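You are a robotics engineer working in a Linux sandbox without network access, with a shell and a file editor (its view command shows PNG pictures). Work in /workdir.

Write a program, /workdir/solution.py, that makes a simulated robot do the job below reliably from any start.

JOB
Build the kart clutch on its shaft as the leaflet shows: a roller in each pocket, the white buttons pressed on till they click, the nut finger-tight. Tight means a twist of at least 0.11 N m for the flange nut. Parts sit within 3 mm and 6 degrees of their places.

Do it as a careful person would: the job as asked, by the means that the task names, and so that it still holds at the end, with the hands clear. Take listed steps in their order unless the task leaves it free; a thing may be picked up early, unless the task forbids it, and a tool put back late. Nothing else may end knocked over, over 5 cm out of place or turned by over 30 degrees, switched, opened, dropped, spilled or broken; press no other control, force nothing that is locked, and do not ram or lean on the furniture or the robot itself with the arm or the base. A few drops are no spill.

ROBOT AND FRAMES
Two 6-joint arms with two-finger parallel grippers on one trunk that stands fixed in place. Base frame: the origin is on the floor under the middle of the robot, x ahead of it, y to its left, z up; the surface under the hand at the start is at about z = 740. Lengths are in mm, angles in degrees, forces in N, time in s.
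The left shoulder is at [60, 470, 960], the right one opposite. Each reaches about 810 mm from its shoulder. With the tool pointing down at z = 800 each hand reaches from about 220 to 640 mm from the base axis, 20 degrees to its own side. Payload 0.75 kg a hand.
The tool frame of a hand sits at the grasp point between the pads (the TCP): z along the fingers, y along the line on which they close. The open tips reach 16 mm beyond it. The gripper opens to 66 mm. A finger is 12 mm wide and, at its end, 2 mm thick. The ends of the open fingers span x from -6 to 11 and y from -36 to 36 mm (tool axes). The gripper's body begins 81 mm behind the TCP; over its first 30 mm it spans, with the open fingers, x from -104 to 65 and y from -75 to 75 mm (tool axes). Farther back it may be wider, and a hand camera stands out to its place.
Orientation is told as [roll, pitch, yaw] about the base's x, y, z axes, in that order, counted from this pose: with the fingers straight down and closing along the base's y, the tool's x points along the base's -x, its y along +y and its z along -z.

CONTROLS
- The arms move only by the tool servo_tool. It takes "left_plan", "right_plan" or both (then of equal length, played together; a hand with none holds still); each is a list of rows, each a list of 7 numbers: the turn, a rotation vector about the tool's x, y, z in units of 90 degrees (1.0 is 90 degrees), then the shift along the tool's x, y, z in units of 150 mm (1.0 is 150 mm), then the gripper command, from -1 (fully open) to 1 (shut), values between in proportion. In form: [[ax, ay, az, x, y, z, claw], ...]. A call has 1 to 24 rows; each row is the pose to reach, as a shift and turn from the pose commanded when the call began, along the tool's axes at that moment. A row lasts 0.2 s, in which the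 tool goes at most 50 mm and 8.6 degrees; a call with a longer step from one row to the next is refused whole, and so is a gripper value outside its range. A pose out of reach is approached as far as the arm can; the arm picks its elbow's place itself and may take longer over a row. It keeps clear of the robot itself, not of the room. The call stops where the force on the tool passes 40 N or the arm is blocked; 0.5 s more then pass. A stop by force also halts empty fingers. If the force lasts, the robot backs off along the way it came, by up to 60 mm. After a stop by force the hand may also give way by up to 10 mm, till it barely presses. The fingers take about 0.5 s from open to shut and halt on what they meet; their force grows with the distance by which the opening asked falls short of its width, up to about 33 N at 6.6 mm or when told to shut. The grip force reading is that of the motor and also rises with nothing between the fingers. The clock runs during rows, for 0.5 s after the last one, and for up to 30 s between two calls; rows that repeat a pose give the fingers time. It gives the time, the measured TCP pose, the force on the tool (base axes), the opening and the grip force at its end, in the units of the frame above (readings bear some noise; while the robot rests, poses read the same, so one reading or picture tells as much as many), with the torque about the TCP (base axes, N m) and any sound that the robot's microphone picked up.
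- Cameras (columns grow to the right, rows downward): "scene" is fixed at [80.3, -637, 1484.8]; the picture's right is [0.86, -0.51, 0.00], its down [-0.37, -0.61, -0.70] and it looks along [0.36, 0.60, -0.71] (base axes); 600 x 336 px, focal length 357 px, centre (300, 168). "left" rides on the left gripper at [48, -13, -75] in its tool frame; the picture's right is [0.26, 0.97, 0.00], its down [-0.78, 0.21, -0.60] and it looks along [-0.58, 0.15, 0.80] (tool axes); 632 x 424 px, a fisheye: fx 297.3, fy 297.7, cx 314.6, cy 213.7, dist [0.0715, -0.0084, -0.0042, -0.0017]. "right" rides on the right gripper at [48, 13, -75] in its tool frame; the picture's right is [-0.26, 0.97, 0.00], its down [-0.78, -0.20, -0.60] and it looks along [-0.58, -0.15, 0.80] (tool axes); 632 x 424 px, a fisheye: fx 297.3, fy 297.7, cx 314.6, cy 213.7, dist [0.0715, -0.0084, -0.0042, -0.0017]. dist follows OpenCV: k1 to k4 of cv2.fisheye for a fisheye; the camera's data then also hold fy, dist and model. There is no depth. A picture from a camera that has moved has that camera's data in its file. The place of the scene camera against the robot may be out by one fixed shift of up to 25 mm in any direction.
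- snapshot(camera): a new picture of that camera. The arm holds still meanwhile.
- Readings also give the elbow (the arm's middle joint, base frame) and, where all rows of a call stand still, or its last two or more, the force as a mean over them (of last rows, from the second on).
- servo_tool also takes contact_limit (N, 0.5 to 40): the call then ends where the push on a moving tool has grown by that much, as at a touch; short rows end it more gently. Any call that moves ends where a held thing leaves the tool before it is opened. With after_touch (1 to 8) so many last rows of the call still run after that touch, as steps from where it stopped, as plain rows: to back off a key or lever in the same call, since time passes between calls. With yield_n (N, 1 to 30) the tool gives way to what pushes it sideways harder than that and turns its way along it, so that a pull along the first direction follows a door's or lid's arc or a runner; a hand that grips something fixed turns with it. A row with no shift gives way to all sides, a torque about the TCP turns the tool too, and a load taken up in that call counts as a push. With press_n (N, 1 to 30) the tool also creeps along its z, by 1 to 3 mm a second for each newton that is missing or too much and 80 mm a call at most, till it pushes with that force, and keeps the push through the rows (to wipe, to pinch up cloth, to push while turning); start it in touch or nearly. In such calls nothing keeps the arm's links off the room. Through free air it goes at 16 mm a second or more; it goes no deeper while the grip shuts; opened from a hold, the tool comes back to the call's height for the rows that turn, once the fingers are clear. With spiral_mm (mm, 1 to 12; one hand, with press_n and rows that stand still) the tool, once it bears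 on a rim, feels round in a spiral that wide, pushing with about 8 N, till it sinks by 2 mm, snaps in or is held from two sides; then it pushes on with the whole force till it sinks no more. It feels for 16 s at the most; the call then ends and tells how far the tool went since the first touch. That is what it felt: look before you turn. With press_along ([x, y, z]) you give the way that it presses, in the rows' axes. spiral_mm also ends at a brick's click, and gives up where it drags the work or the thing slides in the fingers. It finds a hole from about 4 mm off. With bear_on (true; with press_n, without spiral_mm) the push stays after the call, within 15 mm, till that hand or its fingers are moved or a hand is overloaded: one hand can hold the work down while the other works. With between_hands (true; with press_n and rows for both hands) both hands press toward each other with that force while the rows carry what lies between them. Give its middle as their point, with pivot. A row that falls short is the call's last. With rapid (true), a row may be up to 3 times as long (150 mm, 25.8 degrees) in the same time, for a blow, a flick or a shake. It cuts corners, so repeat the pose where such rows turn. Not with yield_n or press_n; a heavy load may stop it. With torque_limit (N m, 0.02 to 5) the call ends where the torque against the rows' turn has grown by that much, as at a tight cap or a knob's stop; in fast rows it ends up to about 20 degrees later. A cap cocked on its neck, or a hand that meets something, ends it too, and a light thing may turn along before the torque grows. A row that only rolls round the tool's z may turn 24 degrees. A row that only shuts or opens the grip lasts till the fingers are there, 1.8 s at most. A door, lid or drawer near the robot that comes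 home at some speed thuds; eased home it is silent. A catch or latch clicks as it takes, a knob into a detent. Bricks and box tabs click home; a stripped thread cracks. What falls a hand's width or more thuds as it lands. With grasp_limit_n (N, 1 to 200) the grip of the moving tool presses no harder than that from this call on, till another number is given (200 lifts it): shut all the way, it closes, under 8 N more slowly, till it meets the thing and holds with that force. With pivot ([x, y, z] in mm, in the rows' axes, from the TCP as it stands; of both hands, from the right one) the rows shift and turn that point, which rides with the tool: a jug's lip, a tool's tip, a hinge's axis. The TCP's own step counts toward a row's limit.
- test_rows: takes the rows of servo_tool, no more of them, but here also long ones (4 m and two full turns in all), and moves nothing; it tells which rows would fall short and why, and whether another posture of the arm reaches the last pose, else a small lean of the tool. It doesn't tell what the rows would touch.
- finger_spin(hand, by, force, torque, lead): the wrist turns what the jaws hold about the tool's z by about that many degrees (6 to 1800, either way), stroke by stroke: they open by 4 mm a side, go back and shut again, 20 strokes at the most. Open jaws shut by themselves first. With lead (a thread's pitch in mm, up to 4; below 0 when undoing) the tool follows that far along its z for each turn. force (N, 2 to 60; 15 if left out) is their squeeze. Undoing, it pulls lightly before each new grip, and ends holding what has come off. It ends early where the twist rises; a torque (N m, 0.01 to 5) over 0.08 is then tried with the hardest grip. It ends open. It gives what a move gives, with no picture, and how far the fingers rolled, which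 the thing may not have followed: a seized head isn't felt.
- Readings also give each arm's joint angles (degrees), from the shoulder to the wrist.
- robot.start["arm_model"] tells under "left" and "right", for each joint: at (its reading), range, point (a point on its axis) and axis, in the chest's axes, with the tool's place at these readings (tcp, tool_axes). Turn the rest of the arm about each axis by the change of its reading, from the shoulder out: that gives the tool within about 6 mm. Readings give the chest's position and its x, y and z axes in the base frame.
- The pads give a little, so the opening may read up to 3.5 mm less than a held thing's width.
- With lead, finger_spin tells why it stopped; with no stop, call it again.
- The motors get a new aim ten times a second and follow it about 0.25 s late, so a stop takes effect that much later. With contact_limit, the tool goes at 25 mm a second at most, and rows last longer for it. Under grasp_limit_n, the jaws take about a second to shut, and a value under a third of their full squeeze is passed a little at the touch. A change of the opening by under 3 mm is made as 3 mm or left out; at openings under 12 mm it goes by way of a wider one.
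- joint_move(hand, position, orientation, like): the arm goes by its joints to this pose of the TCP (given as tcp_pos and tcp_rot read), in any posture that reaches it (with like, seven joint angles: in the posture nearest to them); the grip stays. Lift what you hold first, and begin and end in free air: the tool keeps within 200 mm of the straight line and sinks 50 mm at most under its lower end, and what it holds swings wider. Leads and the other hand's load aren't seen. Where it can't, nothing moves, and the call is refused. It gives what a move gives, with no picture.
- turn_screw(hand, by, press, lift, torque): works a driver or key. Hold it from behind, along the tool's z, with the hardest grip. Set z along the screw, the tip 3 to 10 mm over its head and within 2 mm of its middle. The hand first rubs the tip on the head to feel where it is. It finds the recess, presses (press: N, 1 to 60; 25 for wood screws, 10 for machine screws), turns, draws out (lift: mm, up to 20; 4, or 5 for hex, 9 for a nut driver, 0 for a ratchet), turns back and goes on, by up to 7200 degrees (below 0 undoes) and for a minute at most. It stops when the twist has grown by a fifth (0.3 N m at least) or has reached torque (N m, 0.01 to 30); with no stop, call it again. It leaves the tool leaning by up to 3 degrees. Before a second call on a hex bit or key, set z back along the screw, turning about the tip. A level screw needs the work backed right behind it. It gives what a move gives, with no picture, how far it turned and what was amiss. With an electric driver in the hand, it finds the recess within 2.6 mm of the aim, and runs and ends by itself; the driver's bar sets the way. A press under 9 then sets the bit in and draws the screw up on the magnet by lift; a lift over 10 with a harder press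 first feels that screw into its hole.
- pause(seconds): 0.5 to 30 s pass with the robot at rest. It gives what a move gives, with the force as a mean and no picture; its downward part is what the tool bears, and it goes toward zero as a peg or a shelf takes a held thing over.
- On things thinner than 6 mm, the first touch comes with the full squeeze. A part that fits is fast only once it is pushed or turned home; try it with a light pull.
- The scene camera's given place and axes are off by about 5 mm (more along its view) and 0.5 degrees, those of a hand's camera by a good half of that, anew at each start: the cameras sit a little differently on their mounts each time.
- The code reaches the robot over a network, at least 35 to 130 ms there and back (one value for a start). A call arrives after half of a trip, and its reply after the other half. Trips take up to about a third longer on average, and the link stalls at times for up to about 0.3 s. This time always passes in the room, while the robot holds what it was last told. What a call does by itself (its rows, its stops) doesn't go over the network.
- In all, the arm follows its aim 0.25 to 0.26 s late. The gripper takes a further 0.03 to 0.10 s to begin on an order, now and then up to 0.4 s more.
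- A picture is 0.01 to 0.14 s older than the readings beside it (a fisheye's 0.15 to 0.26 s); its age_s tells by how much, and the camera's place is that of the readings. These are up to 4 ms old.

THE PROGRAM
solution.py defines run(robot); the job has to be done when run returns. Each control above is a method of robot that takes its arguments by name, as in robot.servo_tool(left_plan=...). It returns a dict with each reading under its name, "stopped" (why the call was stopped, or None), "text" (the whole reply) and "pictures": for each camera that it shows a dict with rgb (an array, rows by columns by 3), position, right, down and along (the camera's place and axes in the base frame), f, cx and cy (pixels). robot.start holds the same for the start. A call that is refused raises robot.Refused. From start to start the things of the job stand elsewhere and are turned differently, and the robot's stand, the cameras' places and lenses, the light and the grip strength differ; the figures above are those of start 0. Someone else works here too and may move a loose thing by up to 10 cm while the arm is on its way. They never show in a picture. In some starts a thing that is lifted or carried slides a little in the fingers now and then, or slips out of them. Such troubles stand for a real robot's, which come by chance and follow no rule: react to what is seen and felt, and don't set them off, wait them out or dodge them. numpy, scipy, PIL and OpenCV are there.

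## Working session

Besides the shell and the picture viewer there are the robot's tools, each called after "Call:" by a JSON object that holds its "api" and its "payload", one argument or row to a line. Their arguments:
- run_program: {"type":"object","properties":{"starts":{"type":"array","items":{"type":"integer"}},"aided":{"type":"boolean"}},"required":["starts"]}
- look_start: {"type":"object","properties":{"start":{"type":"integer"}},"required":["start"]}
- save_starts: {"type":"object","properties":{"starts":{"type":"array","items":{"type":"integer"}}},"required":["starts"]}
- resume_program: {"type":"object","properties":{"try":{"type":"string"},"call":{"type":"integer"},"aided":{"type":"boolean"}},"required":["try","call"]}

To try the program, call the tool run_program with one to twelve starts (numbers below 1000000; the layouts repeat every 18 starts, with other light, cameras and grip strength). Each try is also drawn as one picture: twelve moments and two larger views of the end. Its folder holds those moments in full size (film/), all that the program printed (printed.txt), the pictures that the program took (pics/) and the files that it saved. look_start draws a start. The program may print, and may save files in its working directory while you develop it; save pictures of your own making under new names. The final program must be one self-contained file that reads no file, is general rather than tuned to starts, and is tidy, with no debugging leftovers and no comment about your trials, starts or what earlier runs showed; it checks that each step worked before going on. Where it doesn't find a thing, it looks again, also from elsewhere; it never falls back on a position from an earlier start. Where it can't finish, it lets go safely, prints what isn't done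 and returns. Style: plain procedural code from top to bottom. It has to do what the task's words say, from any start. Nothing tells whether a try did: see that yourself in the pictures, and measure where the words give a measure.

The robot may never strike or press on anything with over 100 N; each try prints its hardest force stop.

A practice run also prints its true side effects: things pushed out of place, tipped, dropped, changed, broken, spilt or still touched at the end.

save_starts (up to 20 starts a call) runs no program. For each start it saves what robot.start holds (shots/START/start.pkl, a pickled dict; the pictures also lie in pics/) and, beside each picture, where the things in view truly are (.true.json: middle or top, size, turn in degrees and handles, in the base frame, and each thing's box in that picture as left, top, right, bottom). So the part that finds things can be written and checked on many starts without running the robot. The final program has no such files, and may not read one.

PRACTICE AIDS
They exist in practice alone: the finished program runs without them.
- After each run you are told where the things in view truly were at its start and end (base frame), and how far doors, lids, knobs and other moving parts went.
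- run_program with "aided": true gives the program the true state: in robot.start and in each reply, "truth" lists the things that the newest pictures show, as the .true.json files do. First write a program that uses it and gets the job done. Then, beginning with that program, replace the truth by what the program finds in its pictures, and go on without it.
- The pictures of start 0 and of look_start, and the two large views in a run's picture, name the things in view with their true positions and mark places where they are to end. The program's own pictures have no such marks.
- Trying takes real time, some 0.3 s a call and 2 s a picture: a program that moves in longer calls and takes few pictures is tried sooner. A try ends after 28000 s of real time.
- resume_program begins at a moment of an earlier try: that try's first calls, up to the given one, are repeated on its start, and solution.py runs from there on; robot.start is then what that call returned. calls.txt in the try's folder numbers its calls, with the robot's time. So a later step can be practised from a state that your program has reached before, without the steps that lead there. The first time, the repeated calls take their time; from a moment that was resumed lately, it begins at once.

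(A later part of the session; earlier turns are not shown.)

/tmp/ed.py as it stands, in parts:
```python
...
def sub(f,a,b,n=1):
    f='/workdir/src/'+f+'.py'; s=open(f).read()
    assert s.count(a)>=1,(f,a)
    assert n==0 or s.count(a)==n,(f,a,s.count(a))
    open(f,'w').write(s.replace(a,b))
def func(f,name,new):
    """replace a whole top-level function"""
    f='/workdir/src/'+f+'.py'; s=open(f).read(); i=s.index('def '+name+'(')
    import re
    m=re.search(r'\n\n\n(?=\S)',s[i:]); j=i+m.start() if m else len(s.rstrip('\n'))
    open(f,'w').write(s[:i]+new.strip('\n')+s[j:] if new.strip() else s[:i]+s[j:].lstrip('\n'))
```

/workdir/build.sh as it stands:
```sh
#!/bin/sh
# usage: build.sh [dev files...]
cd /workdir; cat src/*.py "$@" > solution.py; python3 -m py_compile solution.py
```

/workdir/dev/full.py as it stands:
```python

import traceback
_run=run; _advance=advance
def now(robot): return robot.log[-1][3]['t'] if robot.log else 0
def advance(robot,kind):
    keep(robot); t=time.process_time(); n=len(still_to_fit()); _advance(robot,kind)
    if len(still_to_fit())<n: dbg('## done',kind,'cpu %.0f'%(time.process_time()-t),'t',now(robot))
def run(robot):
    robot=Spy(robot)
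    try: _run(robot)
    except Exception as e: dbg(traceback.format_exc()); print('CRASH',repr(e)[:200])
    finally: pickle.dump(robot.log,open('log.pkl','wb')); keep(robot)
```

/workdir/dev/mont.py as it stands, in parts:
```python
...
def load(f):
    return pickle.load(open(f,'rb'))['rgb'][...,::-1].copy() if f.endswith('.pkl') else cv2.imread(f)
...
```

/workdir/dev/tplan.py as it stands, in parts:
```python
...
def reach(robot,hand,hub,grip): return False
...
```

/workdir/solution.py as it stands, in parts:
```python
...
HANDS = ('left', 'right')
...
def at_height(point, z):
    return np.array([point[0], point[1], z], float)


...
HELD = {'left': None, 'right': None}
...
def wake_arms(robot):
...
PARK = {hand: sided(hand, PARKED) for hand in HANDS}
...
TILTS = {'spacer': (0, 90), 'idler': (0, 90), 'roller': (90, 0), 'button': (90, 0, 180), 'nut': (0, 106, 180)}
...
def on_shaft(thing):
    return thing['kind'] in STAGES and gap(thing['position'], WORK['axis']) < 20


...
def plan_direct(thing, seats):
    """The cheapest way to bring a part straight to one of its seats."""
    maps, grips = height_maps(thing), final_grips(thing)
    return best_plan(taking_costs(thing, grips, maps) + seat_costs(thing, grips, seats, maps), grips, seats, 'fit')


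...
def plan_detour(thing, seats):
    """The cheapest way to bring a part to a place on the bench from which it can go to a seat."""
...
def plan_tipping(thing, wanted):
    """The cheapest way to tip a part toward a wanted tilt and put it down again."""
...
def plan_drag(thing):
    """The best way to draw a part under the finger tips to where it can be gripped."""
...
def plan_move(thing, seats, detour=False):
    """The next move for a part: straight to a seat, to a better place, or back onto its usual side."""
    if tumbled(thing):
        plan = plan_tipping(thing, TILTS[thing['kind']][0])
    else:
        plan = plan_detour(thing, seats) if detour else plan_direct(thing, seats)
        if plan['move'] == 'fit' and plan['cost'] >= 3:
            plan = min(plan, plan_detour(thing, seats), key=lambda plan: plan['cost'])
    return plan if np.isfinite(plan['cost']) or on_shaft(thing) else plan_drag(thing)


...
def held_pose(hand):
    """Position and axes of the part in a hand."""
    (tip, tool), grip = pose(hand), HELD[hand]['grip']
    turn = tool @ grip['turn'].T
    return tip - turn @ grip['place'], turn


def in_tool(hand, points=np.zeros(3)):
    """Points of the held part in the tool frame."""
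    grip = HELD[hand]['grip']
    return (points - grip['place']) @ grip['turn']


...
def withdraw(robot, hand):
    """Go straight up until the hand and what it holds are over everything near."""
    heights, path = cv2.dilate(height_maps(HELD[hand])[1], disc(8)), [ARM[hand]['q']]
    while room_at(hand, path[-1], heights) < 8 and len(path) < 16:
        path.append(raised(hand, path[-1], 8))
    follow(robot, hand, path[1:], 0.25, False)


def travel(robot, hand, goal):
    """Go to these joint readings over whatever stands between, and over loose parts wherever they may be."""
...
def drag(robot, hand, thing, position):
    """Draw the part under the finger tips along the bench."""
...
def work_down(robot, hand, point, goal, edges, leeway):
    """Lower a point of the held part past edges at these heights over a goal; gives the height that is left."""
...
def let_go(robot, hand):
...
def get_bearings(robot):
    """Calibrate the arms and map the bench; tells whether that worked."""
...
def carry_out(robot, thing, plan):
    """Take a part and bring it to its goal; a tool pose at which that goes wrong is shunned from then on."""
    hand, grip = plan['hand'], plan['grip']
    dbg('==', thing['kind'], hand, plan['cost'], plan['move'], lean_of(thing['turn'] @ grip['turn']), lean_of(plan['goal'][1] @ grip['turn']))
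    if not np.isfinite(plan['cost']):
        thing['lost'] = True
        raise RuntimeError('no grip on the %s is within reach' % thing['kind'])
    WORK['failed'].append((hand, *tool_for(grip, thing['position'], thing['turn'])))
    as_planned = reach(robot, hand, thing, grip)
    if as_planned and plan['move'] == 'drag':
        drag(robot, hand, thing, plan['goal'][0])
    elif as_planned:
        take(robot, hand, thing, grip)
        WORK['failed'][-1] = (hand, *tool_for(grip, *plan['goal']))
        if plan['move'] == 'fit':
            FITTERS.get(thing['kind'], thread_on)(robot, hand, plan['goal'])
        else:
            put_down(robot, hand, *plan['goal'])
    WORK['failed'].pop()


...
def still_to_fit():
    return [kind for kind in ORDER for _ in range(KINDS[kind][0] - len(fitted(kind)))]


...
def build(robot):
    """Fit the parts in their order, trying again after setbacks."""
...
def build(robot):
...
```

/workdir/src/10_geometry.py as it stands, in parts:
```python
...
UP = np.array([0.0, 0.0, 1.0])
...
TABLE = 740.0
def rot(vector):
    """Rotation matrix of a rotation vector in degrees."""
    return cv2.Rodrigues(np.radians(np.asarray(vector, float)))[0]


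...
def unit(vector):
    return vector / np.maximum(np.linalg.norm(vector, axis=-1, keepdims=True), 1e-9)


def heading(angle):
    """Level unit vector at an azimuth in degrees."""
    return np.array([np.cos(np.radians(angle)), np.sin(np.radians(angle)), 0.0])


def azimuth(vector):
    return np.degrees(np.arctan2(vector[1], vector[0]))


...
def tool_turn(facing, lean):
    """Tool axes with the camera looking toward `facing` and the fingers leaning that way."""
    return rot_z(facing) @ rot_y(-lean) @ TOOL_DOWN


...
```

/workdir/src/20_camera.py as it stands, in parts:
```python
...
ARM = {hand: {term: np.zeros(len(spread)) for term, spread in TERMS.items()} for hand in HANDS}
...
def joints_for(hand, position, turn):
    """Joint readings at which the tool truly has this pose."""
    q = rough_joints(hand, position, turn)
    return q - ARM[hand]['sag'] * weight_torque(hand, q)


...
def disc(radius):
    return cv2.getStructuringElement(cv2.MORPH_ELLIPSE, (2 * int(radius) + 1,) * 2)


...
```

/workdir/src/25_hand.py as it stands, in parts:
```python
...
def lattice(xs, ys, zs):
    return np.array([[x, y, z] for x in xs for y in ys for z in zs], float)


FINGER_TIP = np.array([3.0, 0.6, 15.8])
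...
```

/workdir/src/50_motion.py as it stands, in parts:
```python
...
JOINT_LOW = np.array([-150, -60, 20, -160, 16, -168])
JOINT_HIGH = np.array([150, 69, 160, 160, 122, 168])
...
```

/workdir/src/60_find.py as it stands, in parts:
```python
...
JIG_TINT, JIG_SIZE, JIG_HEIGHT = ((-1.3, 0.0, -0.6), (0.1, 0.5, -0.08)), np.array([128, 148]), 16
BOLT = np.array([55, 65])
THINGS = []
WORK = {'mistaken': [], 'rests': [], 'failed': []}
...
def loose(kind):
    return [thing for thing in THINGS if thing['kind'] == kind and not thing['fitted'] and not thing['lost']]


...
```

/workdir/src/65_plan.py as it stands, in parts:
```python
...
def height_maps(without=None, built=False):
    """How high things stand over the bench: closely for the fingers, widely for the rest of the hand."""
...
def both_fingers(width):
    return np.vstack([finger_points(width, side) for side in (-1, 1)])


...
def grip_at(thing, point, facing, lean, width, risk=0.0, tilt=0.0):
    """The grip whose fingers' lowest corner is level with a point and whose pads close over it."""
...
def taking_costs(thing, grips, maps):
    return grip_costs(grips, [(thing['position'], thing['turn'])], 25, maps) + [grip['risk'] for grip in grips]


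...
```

```bash
cd /workdir && cat dev/t11b.py dev/x11.py dev/lib.py dev/tplan.py; ls runs/028*; cat runs/028_start11/dbg.txt | head -60
```

```text
exec(open('/workdir/dev/lib.py').read())
from scipy.optimize import differential_evolution
d='runs/013_start11'; ARM.update(pickle.load(open(d+'/arm.pkl','rb'))); W,T=pickle.load(open(d+'/world.pkl','rb')); WORK.update(W); THINGS[:]=T; map_ground()
b=max(loose('button'),key=lambda t:t['position'][0]); ax=WORK['axis']; print(b['position'],azimuth(b['turn'][:,2]),ax)
def box(x,y,z,s=6):
    P=lattice(*[np.linspace(a,c,int(abs(c-a)/s)+2) for a,c in (x,y,z)]); e=np.zeros(len(P),bool)
    for k,(a,c) in enumerate((x,y,z)): e|=(P[:,k]==a)|(P[:,k]==c)
    return P[e]
BODY=np.vstack([box((-22,22),(-75,75),(-102,-78)),box((42,63),(-22,22),(-92,-72)),box((-108,-38),(-24,24),(-135,-100))])
def dist(P):
    r=np.linalg.norm((P-ax)[:,:2],axis=1); z=P[:,2]-TABLE
    cyl=lambda r,R,H:np.maximum(r-R,z-H)
    o=np.abs(P-ax)[:,:2]; jig=np.maximum((o-JIG_SIZE/2).max(1),z-16)
    return dict(shaft=np.minimum(cyl(r,8.5,112),cyl(r,6,126)).min(),collar=cyl(r,22,30).min(),jig=jig.min(),bolt=cyl(np.linalg.norm(o-BOLT,axis=1),8,22).min(),table=z.min())
axis=b['turn'][:,2]; axis=axis if axis[1]>0 else -axis
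def margins(x,hand,side):
    f,lean,tilt,shift,op=x
    R=rot(tilt*heading(f))@tool_turn(f,lean); c=b['position']+shift*axis+5.5*UP
    tipp=finger_points(op,side)[:6]; low=tipp[(tipp@R[2]).argmin()]
    p=c-R@low
    q=joints_for(hand,p,R); F=dist(p+both_fingers(op)@R.T); B=dist(p+BODY@R.T)
    J=np.minimum(q-JOINT_LOW,JOINT_HIGH-q)
    return dict(q1=(70-q[1])*3,q2=(q[2]-14)*1,qw=J[3:].min()+8,fjig=min(F['jig'],F['bolt'])*2+4,ftable=F['table']*2+3,fshaft=F['shaft'],bshaft=B['shaft'],blow=min(B['jig'],B['bolt'],B['collar'],B['table'])),q,R
for side in (1,-1):
  for tl in ((-15,15),(-80,-15),(15,80)):
    r=differential_evolution(lambda x:-min(margins(x,'right',side)[0].values()),[(-20,110),(-65,65),tl,(-7,7),(0,66)],seed=1,maxiter=40,popsize=14,tol=1e-3,polish=False)
    m,q,R=margins(r.x,'right',side); print(side,r.x,{k:float(round(v,1)) for k,v in m.items()},q.round(),'lean az',azimuth(R[:,2]).round(),np.degrees(np.arccos(-R[2,2])).round())

def truth_of(robot,kind,p):
    T=[t for t in robot.last.get('truth') or [] if kind.split()[-1] in t['name'] and gap(t['centre'],p)<90]
    return [(np.round(t['centre']).tolist(),t['yaw'],t['tilt']) for t in T]
def build(robot):
    for _ in range(6):
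        keep(robot)
        try:
            if any(t['lost'] for t in THINGS): seek(robot,'button')
            th=max(loose('button'),key=lambda t:t['position'][0])
            if not in_shadow(th): print('out of shadow',th['position']); break
            plan=plan_move(th,seats_for('button'),True); print(plan['move'],round(plan['cost'],1),th['position'].round(),plan['goal'][0].round())
            carry_out(robot,th,plan)
        except (RuntimeError,robot.Refused) as e:
            dbg('SETBACK',e); print('setback',e); recover(robot)
import glob, pickle, sys, time
for f in sorted(glob.glob('/workdir/src/[1-8]*.py')): exec(compile(open(f).read(),f,'exec'))
def dbg(*a): print(*a)
np.set_printoptions(precision=2,suppress=True,linewidth=170)
def oldview(f):
    p=pickle.load(open(f,'rb')); h=p['h']
    if 'lens' not in ARM[h]: learn_lens(h,{'pictures':{h:p},h+'_tcp_rot':p['rot'],h+'_tcp_pos':p['tcp']})
    v=dict(hand=h,q=p['q'],rgb=p['rgb'],width=p['width'],name=f.split('/')[-1][:-4])
    v['clear']=cv2.erode((blur(p['rgb'].max(2),2)>8).astype(np.uint8),disc(4))
    return locate(v)
def showcal():
    for h in HANDS: print(h,{k:np.round(ARM[h][k],2).tolist() for k in TERMS})
def save(name,im): cv2.imwrite(name,np.clip(im,0,255).astype(np.uint8)[...,::-1] if im.ndim==3 else np.clip(im,0,255).astype(np.uint8))
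def tile(ims,cols):
    H=max(i.shape[0] for i in ims); W=max(i.shape[1] for i in ims)
    ims=[np.pad(i,((0,H-i.shape[0]),(0,W-i.shape[1]),(0,0))) for i in ims]
    while len(ims)%cols: ims.append(np.zeros_like(ims[0]))
    return np.vstack([np.hstack(ims[i:i+cols]) for i in range(0,len(ims),cols)])
def rays_of(view,uv):
    L=ARM[view['hand']]['lens']; xy=(np.asarray(uv,float).reshape(-1,2)-L['centre'])/L['focal']; rd=np.linalg.norm(xy,axis=1)
    th=np.linspace(0,1.4,2000); t=np.interp(rd,th*np.polyval(np.r_[L['dist'][::-1],1],th**2),th)
    return np.c_[xy*(np.sin(t)/np.maximum(rd,1e-9))[:,None],np.cos(t)]@view['axes'].T
def gam(im,g=0.7): return 255*(np.clip(im,0,255)/255.)**g
def rect_h(v,c,z,half,s=6):
    a=np.arange(-half*s,half*s+1)/s; X,Y=np.meshgrid(a,a,indexing='ij')
    return sample(v['rgb'],project(v,np.dstack([c[0]+X,c[1]+Y,z+0*X])),cv2.INTER_CUBIC).astype(np.float32)
def rect_v(v,c,z0,z1,half,s=6,ticks=True):
    side=unit(np.cross(UP,at_height(c,0)-at_height(v['eye'],0)))
    Z,U=np.meshgrid(np.arange(z1*s,z0*s,-1)/s,np.arange(-half*s,half*s+1)/s,indexing='ij')
    im=np.ascontiguousarray(gam(sample(v['rgb'],project(v,at_height(c,0)+U[...,None]*side+Z[...,None]*UP),cv2.INTER_CUBIC)).astype(np.uint8))
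    for z in range(int(z0),int(z1)):
        if z%5==0: cv2.line(im,(0,int((z1-z)*s)),(8,int((z1-z)*s)),(0,0,255),1); cv2.putText(im,str(z-740),(9,int((z1-z)*s)+4),0,0.35,(0,0,255),1)
    for u in range(-half,half+1):
        cv2.line(im,((u+half)*s,0),((u+half)*s,9 if u%5==0 else 4),(0,0,255),1)
    return im
def circ(c,r,z,n=90):
    a=np.linspace(0,2*np.pi,n,endpoint=False); return np.c_[c[0]+r*np.cos(a),c[1]+r*np.sin(a),np.full(n,z)]
def draw(v,curves,box,s=4,g=0.7):
    x0,y0,x1,y1=box; im=np.ascontiguousarray(cv2.resize(gam(v['rgb'][y0:y1,x0:x1],g).astype(np.uint8),None,fx=s,fy=s,interpolation=cv2.INTER_CUBIC))
    for P in curves:
        for p in (project(v,P)-[x0,y0]+0.5)*s-0.5: cv2.circle(im,(int(round(p[0])),int(round(p[1]))),1,(255,0,0),-1)
    return im
def around(v,P,half):
    u=project(v,np.array(P,float)).round().astype(int); x0=int(np.clip(u[0]-half,0,632-2*half)); y0=int(np.clip(u[1]-half,0,424-2*half)); return (x0,y0,x0+2*half,y0+2*half)
def old4(n,h):
    p=pickle.load(open('/workdir/runs/004_start0/'+n+'.pkl','rb')); R=Rotation.from_euler('xyz',p['rot'],degrees=True).as_matrix()@TOOL_DOWN
    v=dict(hand=h,q=inverse(h,np.array(p['tcp']),R),rgb=p['rgb'],width=p['width'],name=n); v['clear']=np.ones((424,632),np.uint8); return locate(v)
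def rect_l(v,c,yaw,z,u0,u1,w,s=10,g=0.8):
    U,W=np.meshgrid(np.arange(u0*s,u1*s+1)/s,np.arange(-w*s,w*s+1)/s)
    P=at_height(c,z)+U[...,None]*heading(yaw)+W[...,None]*heading(yaw-90)
    im=np.ascontiguousarray(gam(sample(v['rgb'],project(v,P),cv2.INTER_CUBIC),g).astype(np.uint8))
    for u in range(int(u0),int(u1)+1):
        x=int((u-u0)*s); cv2.line(im,(x,0),(x,8 if u%5==0 else 4),(0,0,255),1)
        if u%10==0: cv2.putText(im,str(u),(x-6,20),0,0.35,(0,0,255),1)
    for u in range(-w,w+1): cv2.line(im,(0,int((u+w)*s)),(8 if u%5==0 else 4,int((u+w)*s)),(0,0,255),1)
    return im
def load_run(d,lo=0,hi=9999):
    ARM.update(pickle.load(open(d+'/arm.pkl','rb'))); out=[]
    for f in sorted(glob.glob(d+'/v*.pkl')):
        if lo<=int(f.split('/v')[-1][:-4])<=hi: out.append(load_view(f))
    return sorted(out,key=lambda v:v['call'])
def load_view(f):
    v=pickle.load(open(f,'rb')); LOAD[v['hand']]=v.get('load',0); locate(v); LOAD[v['hand']]=0; v['clear']=clear_of_fingers(v); return v
SURV=['runs/011_start0','runs/011_start1']+['runs/013_start%d'%s for s in (2,3,22,5,6,7,8,9,10,11,12,13)]
def truths(V):
    T={}
    for v in V:
        for t in v['truth'] or []: T[t['name'],tuple(t['centre'])]=t
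    return list(T.values())
def overlay(v,kind,p,R,half=70,s=4):
    o=outline_of(kind,(v['eye']-p)@R); P=o[:,0]@R.T+p; return draw(v,[P],around(v,P.mean(0),half),s)
def lying(yaw): return rot_z(yaw)@rot_y(90)
exec(open('/workdir/dev/lib.py').read()); exec(open('/workdir/src/90_run.py').read())
def dbg(*a): pass
def lean_of(R): return '%d'%(np.degrees(np.arcsin(np.clip(-R[2,0],-1,1))))
def lean(R): return int(round(np.degrees(np.arctan2(R[2,0]*1,-R[2,2]))))
out=[]
def carry_out(robot,t,p):
    k=t['kind']; o='%s:%s%.1f%s'%(k[:3],p['hand'][0].upper(),p['cost'],'' if (p['move']=='fit') else '>')
    if p['cost']>2.2 or not (p['move']=='fit'): out.append(o)
    if not np.isfinite(p['cost']): out.append('at %s yaw %d'%((t['position']-WORK['axis'])[:2].round(),azimuth(t['turn'][:,2]))); p['move']='fit'; p['goal']=seats_for(k)[0]
    t['position'],t['turn']=p['goal']; t['fitted']=(p['move']=='fit')
    if (p['move']=='fit') and k in SHEAVE_PLACES: t['angle']=min(SHEAVE_PLACES[k][2],key=lambda a:gap(sheave_place(k,a),t['position']))
def reach(robot,hand,hub,grip): return False
def inspect_sheave(robot):
    import inspect; a=inspect.stack()[1].frame.f_locals['angle']; out.append('turn%d'%a); move_sheave(sheave()['position'],rot_z(a)@sheave()['turn'])
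if __name__=='__main__':
  for d in (sys.argv[1:] or SURV):
    ARM.update(pickle.load(open(d+'/arm.pkl','rb'))); W,T=pickle.load(open(d+'/world.pkl','rb')); WORK.update(W); THINGS[:]=T; map_ground(); t0=time.time(); out.clear()
    for _ in range(50):
        if not still_to_fit() or not loose(still_to_fit()[0]): break
        advance(None,still_to_fit()[0])
    print(d[-7:],'%.0fs'%(time.time()-t0),*out,still_to_fit(),flush=True)
runs/028_start11:
arm.pkl
calls.txt
dbg.txt
film
film.png
log.pkl
pics
printed.txt
s100.pkl
s107.pkl
s129.pkl
s141.pkl
s60.pkl
s72.pkl
s79.pkl
solution.py
v008.pkl
v011.pkl
v015.pkl
v018.pkl
v021.pkl
v025.pkl
v028.pkl
v031.pkl
v036.pkl
v039.pkl
v043.pkl
v046.pkl
v049.pkl
v053.pkl
v056.pkl
v059.pkl
v064.pkl
v075.pkl
v082.pkl
v085.pkl
v089.pkl
v093.pkl
v103.pkl
v110.pkl
v113.pkl
v117.pkl
v121.pkl
v134.pkl

runs/028_start29:
arm.pkl
calls.txt
dbg.txt
film
film.png
log.pkl
pics
printed.txt
s102.pkl
s111.pkl
s134.pkl
s144.pkl
s60.pkl
s73.pkl
s80.pkl
solution.py
v008.pkl
v011.pkl
v015.pkl
v018.pkl
v021.pkl
v025.pkl
v028.pkl
v031.pkl
v036.pkl
v039.pkl
v043.pkl
v046.pkl
v049.pkl
v053.pkl
v056.pkl
v059.pkl
v064.pkl
v076.pkl
v083.pkl
v086.pkl
v090.pkl
v094.pkl
v107.pkl
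v115.pkl
v118.pkl
v122.pkl
v126.pkl
v137.pkl

runs/028_start47:
arm.pkl
calls.txt
dbg.txt
film
film.png
log.pkl
pics
printed.txt
s100.pkl
s108.pkl
s131.pkl
s141.pkl
s60.pkl
s74.pkl
s81.pkl
solution.py
v008.pkl
v011.pkl
v015.pkl
v018.pkl
v021.pkl
v025.pkl
v028.pkl
v031.pkl
v036.pkl
v039.pkl
v043.pkl
v046.pkl
v049.pkl
v053.pkl
v056.pkl
v059.pkl
v064.pkl
v077.pkl
v084.pkl
v087.pkl
v090.pkl
v093.pkl
v104.pkl
v112.pkl
v115.pkl
v118.pkl
v121.pkl
v134.pkl

runs/028_start65:
arm.pkl
calls.txt
dbg.txt
film
film.png
log.pkl
pics
printed.txt
s100.pkl
s108.pkl
s132.pkl
s142.pkl
s60.pkl
s73.pkl
s80.pkl
solution.py
v008.pkl
v011.pkl
v015.pkl
v018.pkl
v021.pkl
v025.pkl
v028.pkl
v031.pkl
v036.pkl
v039.pkl
v043.pkl
v046.pkl
v049.pkl
v053.pkl
v056.pkl
v059.pkl
v064.pkl
v076.pkl
v083.pkl
v086.pkl
v089.pkl
v092.pkl
v104.pkl
v112.pkl
v115.pkl
v118.pkl
v122.pkl
v135.pkl
60    spot ramp plate [ 615.4 -464.3  740. ] 0.00 0.91 0.57
60    spot sliding sheave [607.2 335.4 740. ] 0.00 1.00 0.50
60    spot sliding sheave [ 188. -484.  740.] 0.00 0.38 0.11
60    spot sliding sheave [192.8 -16.  740. ] 0.00 0.37 0.14
60    spot sliding sheave [ 191.1 -342.4  740. ] 0.00 0.36 0.13
60    spot fixed sheave [525.1 140.7 740. ] 0.00 0.99 0.59
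60    spot roller [ 562.9 -287.4  757. ] 90.00 1.00 0.51
60    spot roller [ 584.7 -251.   757. ] 90.00 1.00 0.52
60    spot roller [ 606.4 -313.1  757. ] 90.00 1.00 0.48
60    spot roller [ 606.2 -214.7  757. ] 90.00 1.00 0.52
60    spot roller [ 627.7 -276.7  757. ] 90.00 1.00 0.43
60    spot roller [ 649.5 -240.5  757. ] 90.00 1.00 0.41
60    spot idler [633.1 225.5 740. ] 0.00 1.00 0.67
60    spot spacer [359.1 -49.  740. ] 0.00 0.99 0.69
60    spot spacer [ 209.  -317.4  740. ] 0.00 0.32 0.16
60    spot spacer [ 202.6 -240.   740. ] 0.00 0.25 0.20
60    spot washer [ 485.7 -334.2  740. ] 0.00 1.00 0.60
60    spot washer [ 201.4 -278.5  740. ] 0.00 0.47 0.21
60    spot washer [203.3 -62.7 740. ] 0.00 0.45 0.24
60    spot washer [ 202.4 -510.9  740. ] 0.00 0.44 0.16
60    spot nut [426.3  33.7 740. ] 0.00 0.93 0.60
60    spot button [624.5 -39.2 746.5] 90.00 1.00 0.37
60    spot button [ 365.5 -126.4  746.5] 90.00 0.99 0.33
60    spot button [ 332.8 -234.9  746.5] 90.00 0.97 0.38
60    spot button [ 206.8 -272.8  746.5] 90.00 0.91 0.13
60    spot button [207.  -72.9 746.5] 90.00 0.62 0.18
60    spot button [ 208.  -545.   746.5] 90.00 0.55 0.13
60 == button right 9.13 drag 72/52 72/52
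64   fits [34. 20. 33. 18.]
64   hole 0.95 0.43 0.45
64 sight button [0.8 2.4 0. ] 1.98 90.00 0.43 1.00
66 bring 1 [-0.3 -0.1 -1.8]
67 down [-0.5  0.7  0. ] [-1.2 -1.   2. ]
68 press [-1.3 -0.9 -5.7] [-3.  -1.1  5.2] 8.00
69 drag [ 0.  -1.1 -2. ] [ 4.5  2.5 -2.2] 8.00
70 drag [ 4.5 -8.6 -1.7] [ 6.5  5.1 -1.3] 7.80
71 drag [ 4.  -5.8 -0. ] [ 6.3  4.5 -2. ] 8.00
72 == button right 5.51 shift 41/39 10/39
75   fits [0. 0. 0. 0.]
75 sight failed button [-14.6  16.    0. ] 0.00 0.01
75 SETBACK the button is not where it was
89    spot button [627.9 -41.1 746.5] 90.00 1.00 0.41
89    spot button [620.2  -3.7 746.5] 90.00 0.82 0.22
89    spot button [580.1  74.2 746.5] 90.00 0.75 0.23
89    spot button [ 762.7 -159.   746.5] 90.00 0.60 0.12
89 == button right 9.77 drag 72/52 72/52
93   fits [36. 19. 36. 18. 19. 20.]
93   hole 0.63 0.52 0.50
93 sight button [0.2 1.5 0. ] 2.82 90.00 0.52 1.00
94 bring 0 [-1.1 -0.3 -0.9]
95 down [0.4 0.5 0.8] [-4.7 -2.4  2.6]
96 press [-1.1 -1.  -5. ] [-2.8 -1.9  4. ] 7.70
97 drag [-2.4  0.5 -4.1] [ 5.3  2.6 -2.3] 7.50
98 drag [ 0.5 -0.5  1.2] [ 6.7  3.3 -3.8] 7.50
99 drag [0.1 0.6 2.2] [ 7.   3.1 -3.8] 7.50
100 == button right 5.29 shift 55/34 -40/35
103   fits [0. 0. 0. 0.]
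103 sight failed button [-15.7  16.    0. ] 0.00 0.00
103 SETBACK the button is not where it was
117    spot button [633.1 -41.5 746.5] 90.00 1.00 0.40
```

```bash
cd /workdir && for s in 11 29 47 65; do echo "--- $s"; cat runs/028_start$s/printed.txt; grep -E "==|sight button|SETBACK" runs/028_start$s/dbg.txt; done
```

```text
--- 11
calibration: 3235 marks, misfit 0.34 mm
drag 9.1 [625. -39. 746.] [634. -93. 746.]
shift 5.5 [634. -93. 746.] [310.  80. 746.]
setback the button is not where it was
drag 9.8 [628. -41. 746.] [637. -95. 746.]
shift 5.3 [637. -95. 746.] [ 310. -120.  746.]
setback the button is not where it was
drag 11.6 [633. -42. 746.] [643. -96. 746.]
shift 5.3 [643. -96. 746.] [ 390. -200.  746.]
setback the button is not where it was
not done: spacer, fixed sheave, idler, sliding sheave, roller, roller, roller, roller, roller, roller, button, button, button, ramp plate, washer, nut
60 == button right 9.13 drag 72/52 72/52
64 sight button [0.8 2.4 0. ] 1.98 90.00 0.43 1.00
72 == button right 5.51 shift 41/39 10/39
75 SETBACK the button is not where it was
89 == button right 9.77 drag 72/52 72/52
93 sight button [0.2 1.5 0. ] 2.82 90.00 0.52 1.00
100 == button right 5.29 shift 55/34 -40/35
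103 SETBACK the button is not where it was
117 == button right 11.63 drag 74/52 74/52
121 sight button [-0.5  0.8  0. ] 4.16 90.00 0.52 1.00
129 == button right 5.26 shift -129/-34 110/-35
134 SETBACK the button is not where it was
--- 29
calibration: 2874 marks, misfit 0.28 mm
drag 8.5 [624. -40. 746.] [633. -94. 746.]
shift 5.5 [633. -94. 746.] [310.  80. 746.]
setback the button is not where it was
drag 9.9 [627. -41. 746.] [637. -96. 746.]
shift 5.6 [637. -96. 746.] [ 390. -200.  746.]
setback the button is not where it was
drag 10.3 [632. -43. 746.] [641. -98. 746.]
shift 5.1 [641. -98. 746.] [ 310. -120.  746.]
setback the button is not where it was
not done: spacer, fixed sheave, idler, sliding sheave, roller, roller, roller, roller, roller, roller, button, button, button, ramp plate, washer, nut
60 == button right 8.47 drag 70/52 70/52
64 sight button [1.8 0.7 0. ] 1.28 90.00 0.45 1.00
73 == button right 5.53 shift 33/35 0/35
76 SETBACK the button is not where it was
90 == button right 9.90 drag 69/52 69/52
94 sight button [0.2 0.6 0. ] 3.98 90.00 0.47 1.00
102 == button right 5.59 shift -119/-35 120/-35
107 SETBACK the button is not where it was
122 == button right 10.33 drag 72/51 72/51
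126 sight button [-0.6 -1.2  0. ] 5.32 90.00 0.52 1.00
134 == button right 5.14 shift 64/35 -30/35
137 SETBACK the button is not where it was
--- 47
calibration: 3134 marks, misfit 0.26 mm
drag 9.4 [624. -39. 746.] [634. -94. 746.]
shift 5.6 [634. -94. 746.] [310.  80. 746.]
setback the button is not where it was
drag 9.2 [625. -43. 746.] [634. -97. 746.]
shift 6.1 [634. -97. 746.] [ 390. -200.  746.]
setback the button is not where it was
drag 9.5 [632. -45. 746.] [642. -99. 746.]
shift 6.1 [642. -99. 746.] [310. -80. 746.]
setback the button is not where it was
not done: spacer, fixed sheave, idler, sliding sheave, roller, roller, roller, roller, roller, roller, button, button, button, ramp plate, washer, nut
60 == button right 9.40 drag 71/52 71/52
64 sight button [0. 1. 0.] 1.37 90.00 0.47 1.00
74 == button right 5.58 shift 34/35 0/35
77 SETBACK the button is not where it was
90 == button right 9.17 drag 71/50 71/50
93 sight button [1.4 1.4 0. ] 1.27 90.00 0.55 1.00
100 == button right 6.12 shift -135/-34 100/-35
104 SETBACK the button is not where it was
118 == button right 9.50 drag 72/49 72/49
121 sight button [-0.5 -0.5  0. ] 0.94 90.00 0.61 1.00
131 == button right 6.11 shift 58/34 -50/35
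134 SETBACK the button is not where it was
--- 65
calibration: 3355 marks, misfit 0.33 mm
drag 9.1 [625. -40. 746.] [634. -94. 746.]
shift 5.6 [634. -94. 746.] [310.  80. 746.]
setback the button is not where it was
drag 9.2 [625. -41. 746.] [634. -95. 746.]
shift 6.2 [634. -95. 746.] [ 390. -200.  746.]
setback the button is not where it was
drag 9.5 [630. -42. 746.] [639. -96. 746.]
shift 5.7 [639. -96. 746.] [ 310. -120.  746.]
setback the button is not where it was
not done: spacer, fixed sheave, idler, sliding sheave, roller, roller, roller, roller, roller, roller, button, button, button, ramp plate, washer, nut
60 == button right 9.12 drag 70/52 70/52
64 sight button [-0.6  0.3  0. ] 1.44 90.00 0.51 1.00
73 == button right 5.56 shift 34/34 0/34
76 SETBACK the button is not where it was
89 == button right 9.19 drag 72/50 72/50
92 sight button [-0.3  1.1  0. ] 1.22 90.00 0.55 1.00
100 == button right 6.25 shift -134/-35 100/-35
104 SETBACK the button is not where it was
118 == button right 9.54 drag 72/50 72/50
122 sight button [-0.5  0.8  0. ] 1.15 90.00 0.54 1.00
132 == button right 5.72 shift 57/35 -40/35
135 SETBACK the button is not where it was
```

```bash
cd /workdir && cat > dev/t11c.py <<'EOF'
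exec(open('/workdir/dev/lib.py').read())
def snug(thing,n=12000,dz=5):
    middle, axis = thing['position'], thing['turn'][:, 2]
    draws = np.random.default_rng(0).uniform([-7, -25, -35, -34], [7, 25, 55, 34], (n, 4))
    return draws,[grip_at(thing, middle + shift * axis - dz * UP, azimuth(axis) + off + 180 * (k % 2), lean, 13, abs(off)/12+abs(tilt)/20+abs(shift)/6, tilt) for k,(shift,off,lean,tilt) in enumerate(draws)]
for st,calls in ((11,(60,)),(29,(60,)),(47,(60,)),(65,(60,))):
  for c in calls:
    S=pickle.load(open('runs/028_start%d/s%d.pkl'%(st,c),'rb')); ARM.update(S['ARM']); WORK.update(S['WORK']); THINGS[:]=S['THINGS']
    b=max(loose('button'),key=lambda t:t['position'][0]); print(st,b['position'],azimuth(b['turn'][:,2]),WORK['axis'])
    for dx in (0,5):
      b['position']=b['position']+[dx,0,0]
      for dz in (5,3.5):
        D,G=snug(b,dz=dz); maps=height_maps(b)
        for dil in (5,3,2):
            c=taking_costs(b,G,(maps[0],cv2.dilate(maps[0],disc(dil))))[:,0]
            k=np.unravel_index(c.argmin(),c.shape)
            print('  dx',dx,'dz',dz,'dil',dil,np.isfinite(c).sum(),round(c.min(),1),D[k[1]].round() if np.isfinite(c.min()) else '')
EOF
python3 dev/t11c.py
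```

```text
11 [624.51 -39.16 746.5 ] 63.028011051403816 [548.68 -60.09 740.  ]
  dx 0 dz 5 dil 5 0 inf 
  dx 0 dz 5 dil 3 0 inf 
  dx 0 dz 5 dil 2 0 inf 
  dx 0 dz 3.5 dil 5 0 inf 
  dx 0 dz 3.5 dil 3 0 inf 
  dx 0 dz 3.5 dil 2 0 inf 
  dx 5 dz 5 dil 5 0 inf 
  dx 5 dz 5 dil 3 0 inf 
  dx 5 dz 5 dil 2 0 inf 
  dx 5 dz 3.5 dil 5 0 inf 
  dx 5 dz 3.5 dil 3 0 inf 
  dx 5 dz 3.5 dil 2 0 inf 
29 [623.92 -39.66 746.5 ] 65.26552697071469 [547.89 -60.18 740.  ]
  dx 0 dz 5 dil 5 0 inf 
  dx 0 dz 5 dil 3 0 inf 
  dx 0 dz 5 dil 2 0 inf 
  dx 0 dz 3.5 dil 5 0 inf 
  dx 0 dz 3.5 dil 3 0 inf 
  dx 0 dz 3.5 dil 2 0 inf 
  dx 5 dz 5 dil 5 0 inf 
  dx 5 dz 5 dil 3 0 inf 
  dx 5 dz 5 dil 2 0 inf 
  dx 5 dz 3.5 dil 5 0 inf 
  dx 5 dz 3.5 dil 3 0 inf 
  dx 5 dz 3.5 dil 2 0 inf 
47 [624.18 -39.46 746.5 ] 66.17678061055851 [548.43 -60.01 740.  ]
  dx 0 dz 5 dil 5 0 inf 
  dx 0 dz 5 dil 3 0 inf 
  dx 0 dz 5 dil 2 0 inf 
  dx 0 dz 3.5 dil 5 0 inf 
  dx 0 dz 3.5 dil 3 0 inf 
  dx 0 dz 3.5 dil 2 0 inf 
  dx 5 dz 5 dil 5 0 inf 
  dx 5 dz 5 dil 3 0 inf 
  dx 5 dz 5 dil 2 0 inf 
  dx 5 dz 3.5 dil 5 0 inf 
  dx 5 dz 3.5 dil 3 0 inf 
  dx 5 dz 3.5 dil 2 0 inf 
65 [624.68 -39.63 746.5 ] 65.47804157016932 [548.75 -60.41 740.  ]
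  dx 0 dz 5 dil 5 0 inf 
  dx 0 dz 5 dil 3 0 inf 
  dx 0 dz 5 dil 2 0 inf 
  dx 0 dz 3.5 dil 5 0 inf 
  dx 0 dz 3.5 dil 3 0 inf 
  dx 0 dz 3.5 dil 2 0 inf 
  dx 5 dz 5 dil 5 0 inf 
  dx 5 dz 5 dil 3 0 inf 
  dx 5 dz 5 dil 2 0 inf 
  dx 5 dz 3.5 dil 5 0 inf 
  dx 5 dz 3.5 dil 3 0 inf 
  dx 5 dz 3.5 dil 2 0 inf 
```

```bash
cd /workdir && cat > dev/t11d.py <<'EOF'
exec(open('/workdir/dev/lib.py').read())
from scipy.optimize import differential_evolution
S=pickle.load(open('runs/028_start11/s60.pkl','rb')); ARM.update(S['ARM']); WORK.update(S['WORK']); THINGS[:]=S['THINGS']
b=max(loose('button'),key=lambda t:t['position'][0]); ax=WORK['axis']; b['position']=np.array([625,-37.5,746.5]); print(b['position'],azimuth(b['turn'][:,2]),ax)
def box(x,y,z,s=6):
    P=lattice(*[np.linspace(a,c,int(abs(c-a)/s)+2) for a,c in (x,y,z)]); e=np.zeros(len(P),bool)
    for k,(a,c) in enumerate((x,y,z)): e|=(P[:,k]==a)|(P[:,k]==c)
    return P[e]
BODY=np.vstack([box((-22,22),(-75,75),(-102,-78)),box((42,63),(-22,22),(-92,-72)),box((-108,-38),(-24,24),(-135,-100))])
def dist(P):
    r=np.linalg.norm((P-ax)[:,:2],axis=1); z=P[:,2]-TABLE
    cyl=lambda r,R,H:np.maximum(r-R,z-H)
    o=np.abs(P-ax)[:,:2]; jig=np.maximum((o-JIG_SIZE/2).max(1),z-16)
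    return dict(shaft=np.minimum(cyl(r,8.5,112),cyl(r,6,126)).min(),collar=cyl(r,22,30).min(),jig=jig.min(),bolt=cyl(np.linalg.norm(o-BOLT,axis=1),8,22).min(),table=z.min())
axis=b['turn'][:,2]
def margins(x,hand,h,op):
    off,lean,tilt,shift=x; f=azimuth(axis)+off
    R=rot(tilt*heading(f))@tool_turn(f,lean); corner=FINGER_TIP+[5,0,0]
    upv=unit(np.cross(axis,R[:,1])); upv*=np.sign(upv[2])
    p=b['position']+shift*axis+h*upv-R@corner
    q=joints_for(hand,p,R); F=dist(p+both_fingers(op)@R.T); B=dist(p+BODY@R.T)
    J=np.minimum(q-JOINT_LOW,JOINT_HIGH-q)
    return dict(q1=(70-q[1])*3,q2=(q[2]-14)*1,qw=J[3:].min()+8,fjig=min(F['jig'],F['bolt'])*2+2,ftable=F['table']*2+2,fshaft=F['shaft'],bshaft=B['shaft'],blow=min(B['jig'],B['bolt'],B['collar'],B['table'])),q,R
for h in (-1,1,2.5):
  for op in (16,20):
    r=differential_evolution(lambda x:-min(margins(x,'right',h,op)[0].values()),[(-30,30),(20,65),(-45,45),(-8,7)],seed=1,maxiter=30,popsize=12,tol=1e-3,polish=False)
    m,q,R=margins(r.x,'right',h,op); print(h,op,r.x.round(),{k:float(round(v,1)) for k,v in m.items()},q.round(1),flush=True)
EOF
python3 dev/t11d.py; python3 - <<'EOF'
import pickle
S=pickle.load(open('/workdir/runs/028_start11/log.pkl','rb'))
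print([k for k in S[0][3]])
import glob,json
s=pickle.load(open('/workdir/shots/11/start.pkl','rb'))
for j in s['arm_model']['right']['joints'] if 'joints' in s['arm_model']['right'] else s['arm_model']['right'].items(): print(j)
for f in glob.glob('/workdir/shots/11/**/*scene.true.json',recursive=True):
    for t in json.load(open(f)): print(t)
EOF
```

```text
[625.  -37.5 746.5] 63.028011051403816 [548.68 -60.09 740.  ]
-1 16 [-18.  46.  30.  -7.] {'q1': -0.2, 'q2': 30.4, 'qw': 31.6, 'fjig': -0.3, 'ftable': 3.3, 'fshaft': 17.3, 'bshaft': 0.3, 'blow': -0.0} [ 26.8  70.1  44.4  62.6  39.6 -42.6]
-1 20 [-16.  48.  30.  -6.] {'q1': -0.3, 'q2': 31.4, 'qw': 31.3, 'fjig': -0.9, 'ftable': 1.3, 'fshaft': 15.7, 'bshaft': 2.0, 'blow': -0.9} [ 26.6  70.1  45.4  66.5  39.3 -47.4]
1 16 [-18.  46.  30.  -7.] {'q1': 1.2, 'q2': 31.1, 'qw': 31.3, 'fjig': 1.4, 'ftable': 6.7, 'fshaft': 18.0, 'bshaft': 1.4, 'blow': 1.4} [ 26.7  69.6  45.1  63.   39.3 -43.2]
1 20 [-19.  46.  31.  -8.] {'q1': 1.8, 'q2': 31.6, 'qw': 31.1, 'fjig': 2.0, 'ftable': 4.5, 'fshaft': 16.4, 'bshaft': 1.6, 'blow': 1.7} [ 26.7  69.4  45.6  63.3  39.1 -42.5]
2.5 16 [-15.  49.  27.  -7.] {'q1': 3.5, 'q2': 33.1, 'qw': 30.1, 'fjig': 2.4, 'ftable': 10.4, 'fshaft': 17.6, 'bshaft': 2.0, 'blow': 2.0} [ 26.7  68.8  47.1  66.1  38.1 -50.5]
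2.5 20 [-15.  48.  27.  -8.] {'q1': 2.4, 'q2': 31.8, 'qw': 31.1, 'fjig': 3.1, 'ftable': 8.5, 'fshaft': 16.4, 'bshaft': 2.1, 'blow': 2.6} [ 26.7  69.2  45.8  63.7  39.1 -47.9]
['stopped', 'text', 't', 'left_tcp_pos', 'left_tcp_rot', 'left_contact_force', 'left_ft_torque', 'left_width', 'left_grip_force', 'left_joint angles', 'left_elbow', 'right_tcp_pos', 'right_tcp_rot', 'right_contact_force', 'right_ft_torque', 'right_width', 'right_grip_force', 'right_joint angles', 'right_elbow', 'chest position', 'chest axes']
('at', [50.11, 7.49, 0.0, 72.64, 0.01, 101.06, 49.84])
('range', [[-175.0, 175.0], [-104.0, 70.0], [0.0, 0.0], [2.0, 178.0], [-175.0, 175.0], [-105.0, 126.0], [-175.0, 175.0]])
('point', [[60.0, -470.0, -48.0], [60.0, -470.0, 0.0], [60.0, -470.0, 0.0], [122.9, -394.7, 289.7], [249.3, -243.5, 324.0], [312.5, -167.9, 341.1], [311.1, -169.6, 236.4]])
('axis', [[0.0, 0.0, 1.0], [-0.7673, 0.6413, 0.0], [0.0, 0.0, 0.0], [-0.7673, 0.6413, 0.0], [0.6318, 0.7559, 0.1715], [-0.7673, 0.6412, 0.0002], [-0.0134, -0.0157, -0.9998]])
('slides', [False, False, False, False, False, False, False])
('tcp', [309.9, -171.1, 141.4])
('tool_axes', [[-0.9999, -0.004, 0.0127], [-0.0042, 0.9999, -0.0156], [-0.0126, -0.0157, -0.9998]])
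time_s
things
```

```bash
cd /workdir && cp -r src src_028 && python3 - <<'EOF'
exec(open('/workdir/dev/ed.py').read())
import re
def drop(file,name):
    s=open('/workdir/src/'+file).read(); m=re.search(r'^def %s\(.*?(?=^def |^# -----|\Z)'%name,s,re.S|re.M); open('/workdir/src/'+file,'w').write(s[:m.start()]+s[m.end():])
drop('65_plan.py','plan_drag'); drop('70_handling.py','drag')
print(open('/workdir/dev/ed.py').read())
EOF
```

```text
import sys
def sub(f,a,b,n=1):
    f='/workdir/src/'+f+'.py'; s=open(f).read()
    assert s.count(a)>=1,(f,a)
    assert n==0 or s.count(a)==n,(f,a,s.count(a))
    open(f,'w').write(s.replace(a,b))
def func(f,name,new):
    """replace a whole top-level function"""
    f='/workdir/src/'+f+'.py'; s=open(f).read(); i=s.index('def '+name+'(')
    import re
    m=re.search(r'\n\n\n(?=\S)',s[i:]); j=i+m.start() if m else len(s.rstrip('\n'))
    open(f,'w').write(s[:i]+new.strip('\n')+s[j:] if new.strip() else s[:i]+s[j:].lstrip('\n'))
```

```bash
cd /workdir && python3 - <<'EOF'
exec(open('/workdir/dev/ed.py').read())
sub('65_plan','''        plan = plan_tipping(thing, TILTS[thing['kind']][0])
    else:
        plan = plan_detour(thing, seats) if detour else plan_direct(thing, seats)
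        if plan['move'] == 'fit' and plan['cost'] >= 3:
            plan = min(plan, plan_detour(thing, seats), key=lambda plan: plan['cost'])
    return plan if np.isfinite(plan['cost']) or on_shaft(thing) else plan_drag(thing)
''','''        return plan_tipping(thing, TILTS[thing['kind']][0])
    plans = [] if detour else [plan_direct(thing, seats)]
    if detour or plans[0]['cost'] >= 3:
        plans.append(plan_detour(thing, seats))
    return min(plans, key=lambda plan: plan['cost'])
''')
sub('90_run','''    as_planned = reach(robot, hand, thing, grip)
    if as_planned and plan['move'] == 'drag':
        drag(robot, hand, thing, plan['goal'][0])
    elif as_planned:
''','''    if reach(robot, hand, thing, grip):
''')
func('90_run','run','''
def stand_down(robot):
    """Set down whatever a hand still holds, and park both arms."""
    for hand in HANDS:
        if HELD[hand]:
            work_down(robot, hand, in_tool(hand), at_height(held_pose(hand)[0], TABLE), [], np.inf)
            let_go(robot, hand)
        withdraw(robot, hand)
    for hand in HANDS:
        travel(robot, hand, PARK[hand])


def run(robot):
    wake_arms(robot)
    try:
        if get_bearings(robot):
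            build(robot)
            stand_down(robot)
    except (RuntimeError, robot.Refused) as setback:
        print('setback:', setback)
    print('not done: ' + ', '.join(still_to_fit()) if still_to_fit() else 'the clutch is built')
''')
EOF
grep -n "drag" src/*.py; ./build.sh dev/spy.py dev/full.py && python3 -c "import ast;ast.parse(open('/workdir/solution.py').read())" && timeout 500 python3 dev/tplan.py runs/013_start2 runs/013_start10; df -h /workdir | tail -1; du -sh runs
```

```text
_start2 18s rol:R1.5> was:R1.9> but:R5.3> but:R3.5> but:R3.6> []
start10 15s was:R1.9> nut:R4.3> fix:R2.4 idl:L2.0> sli:L2.5 []
/dev/vda        252G  6.8G   75G   9% /
5.3G	runs
```

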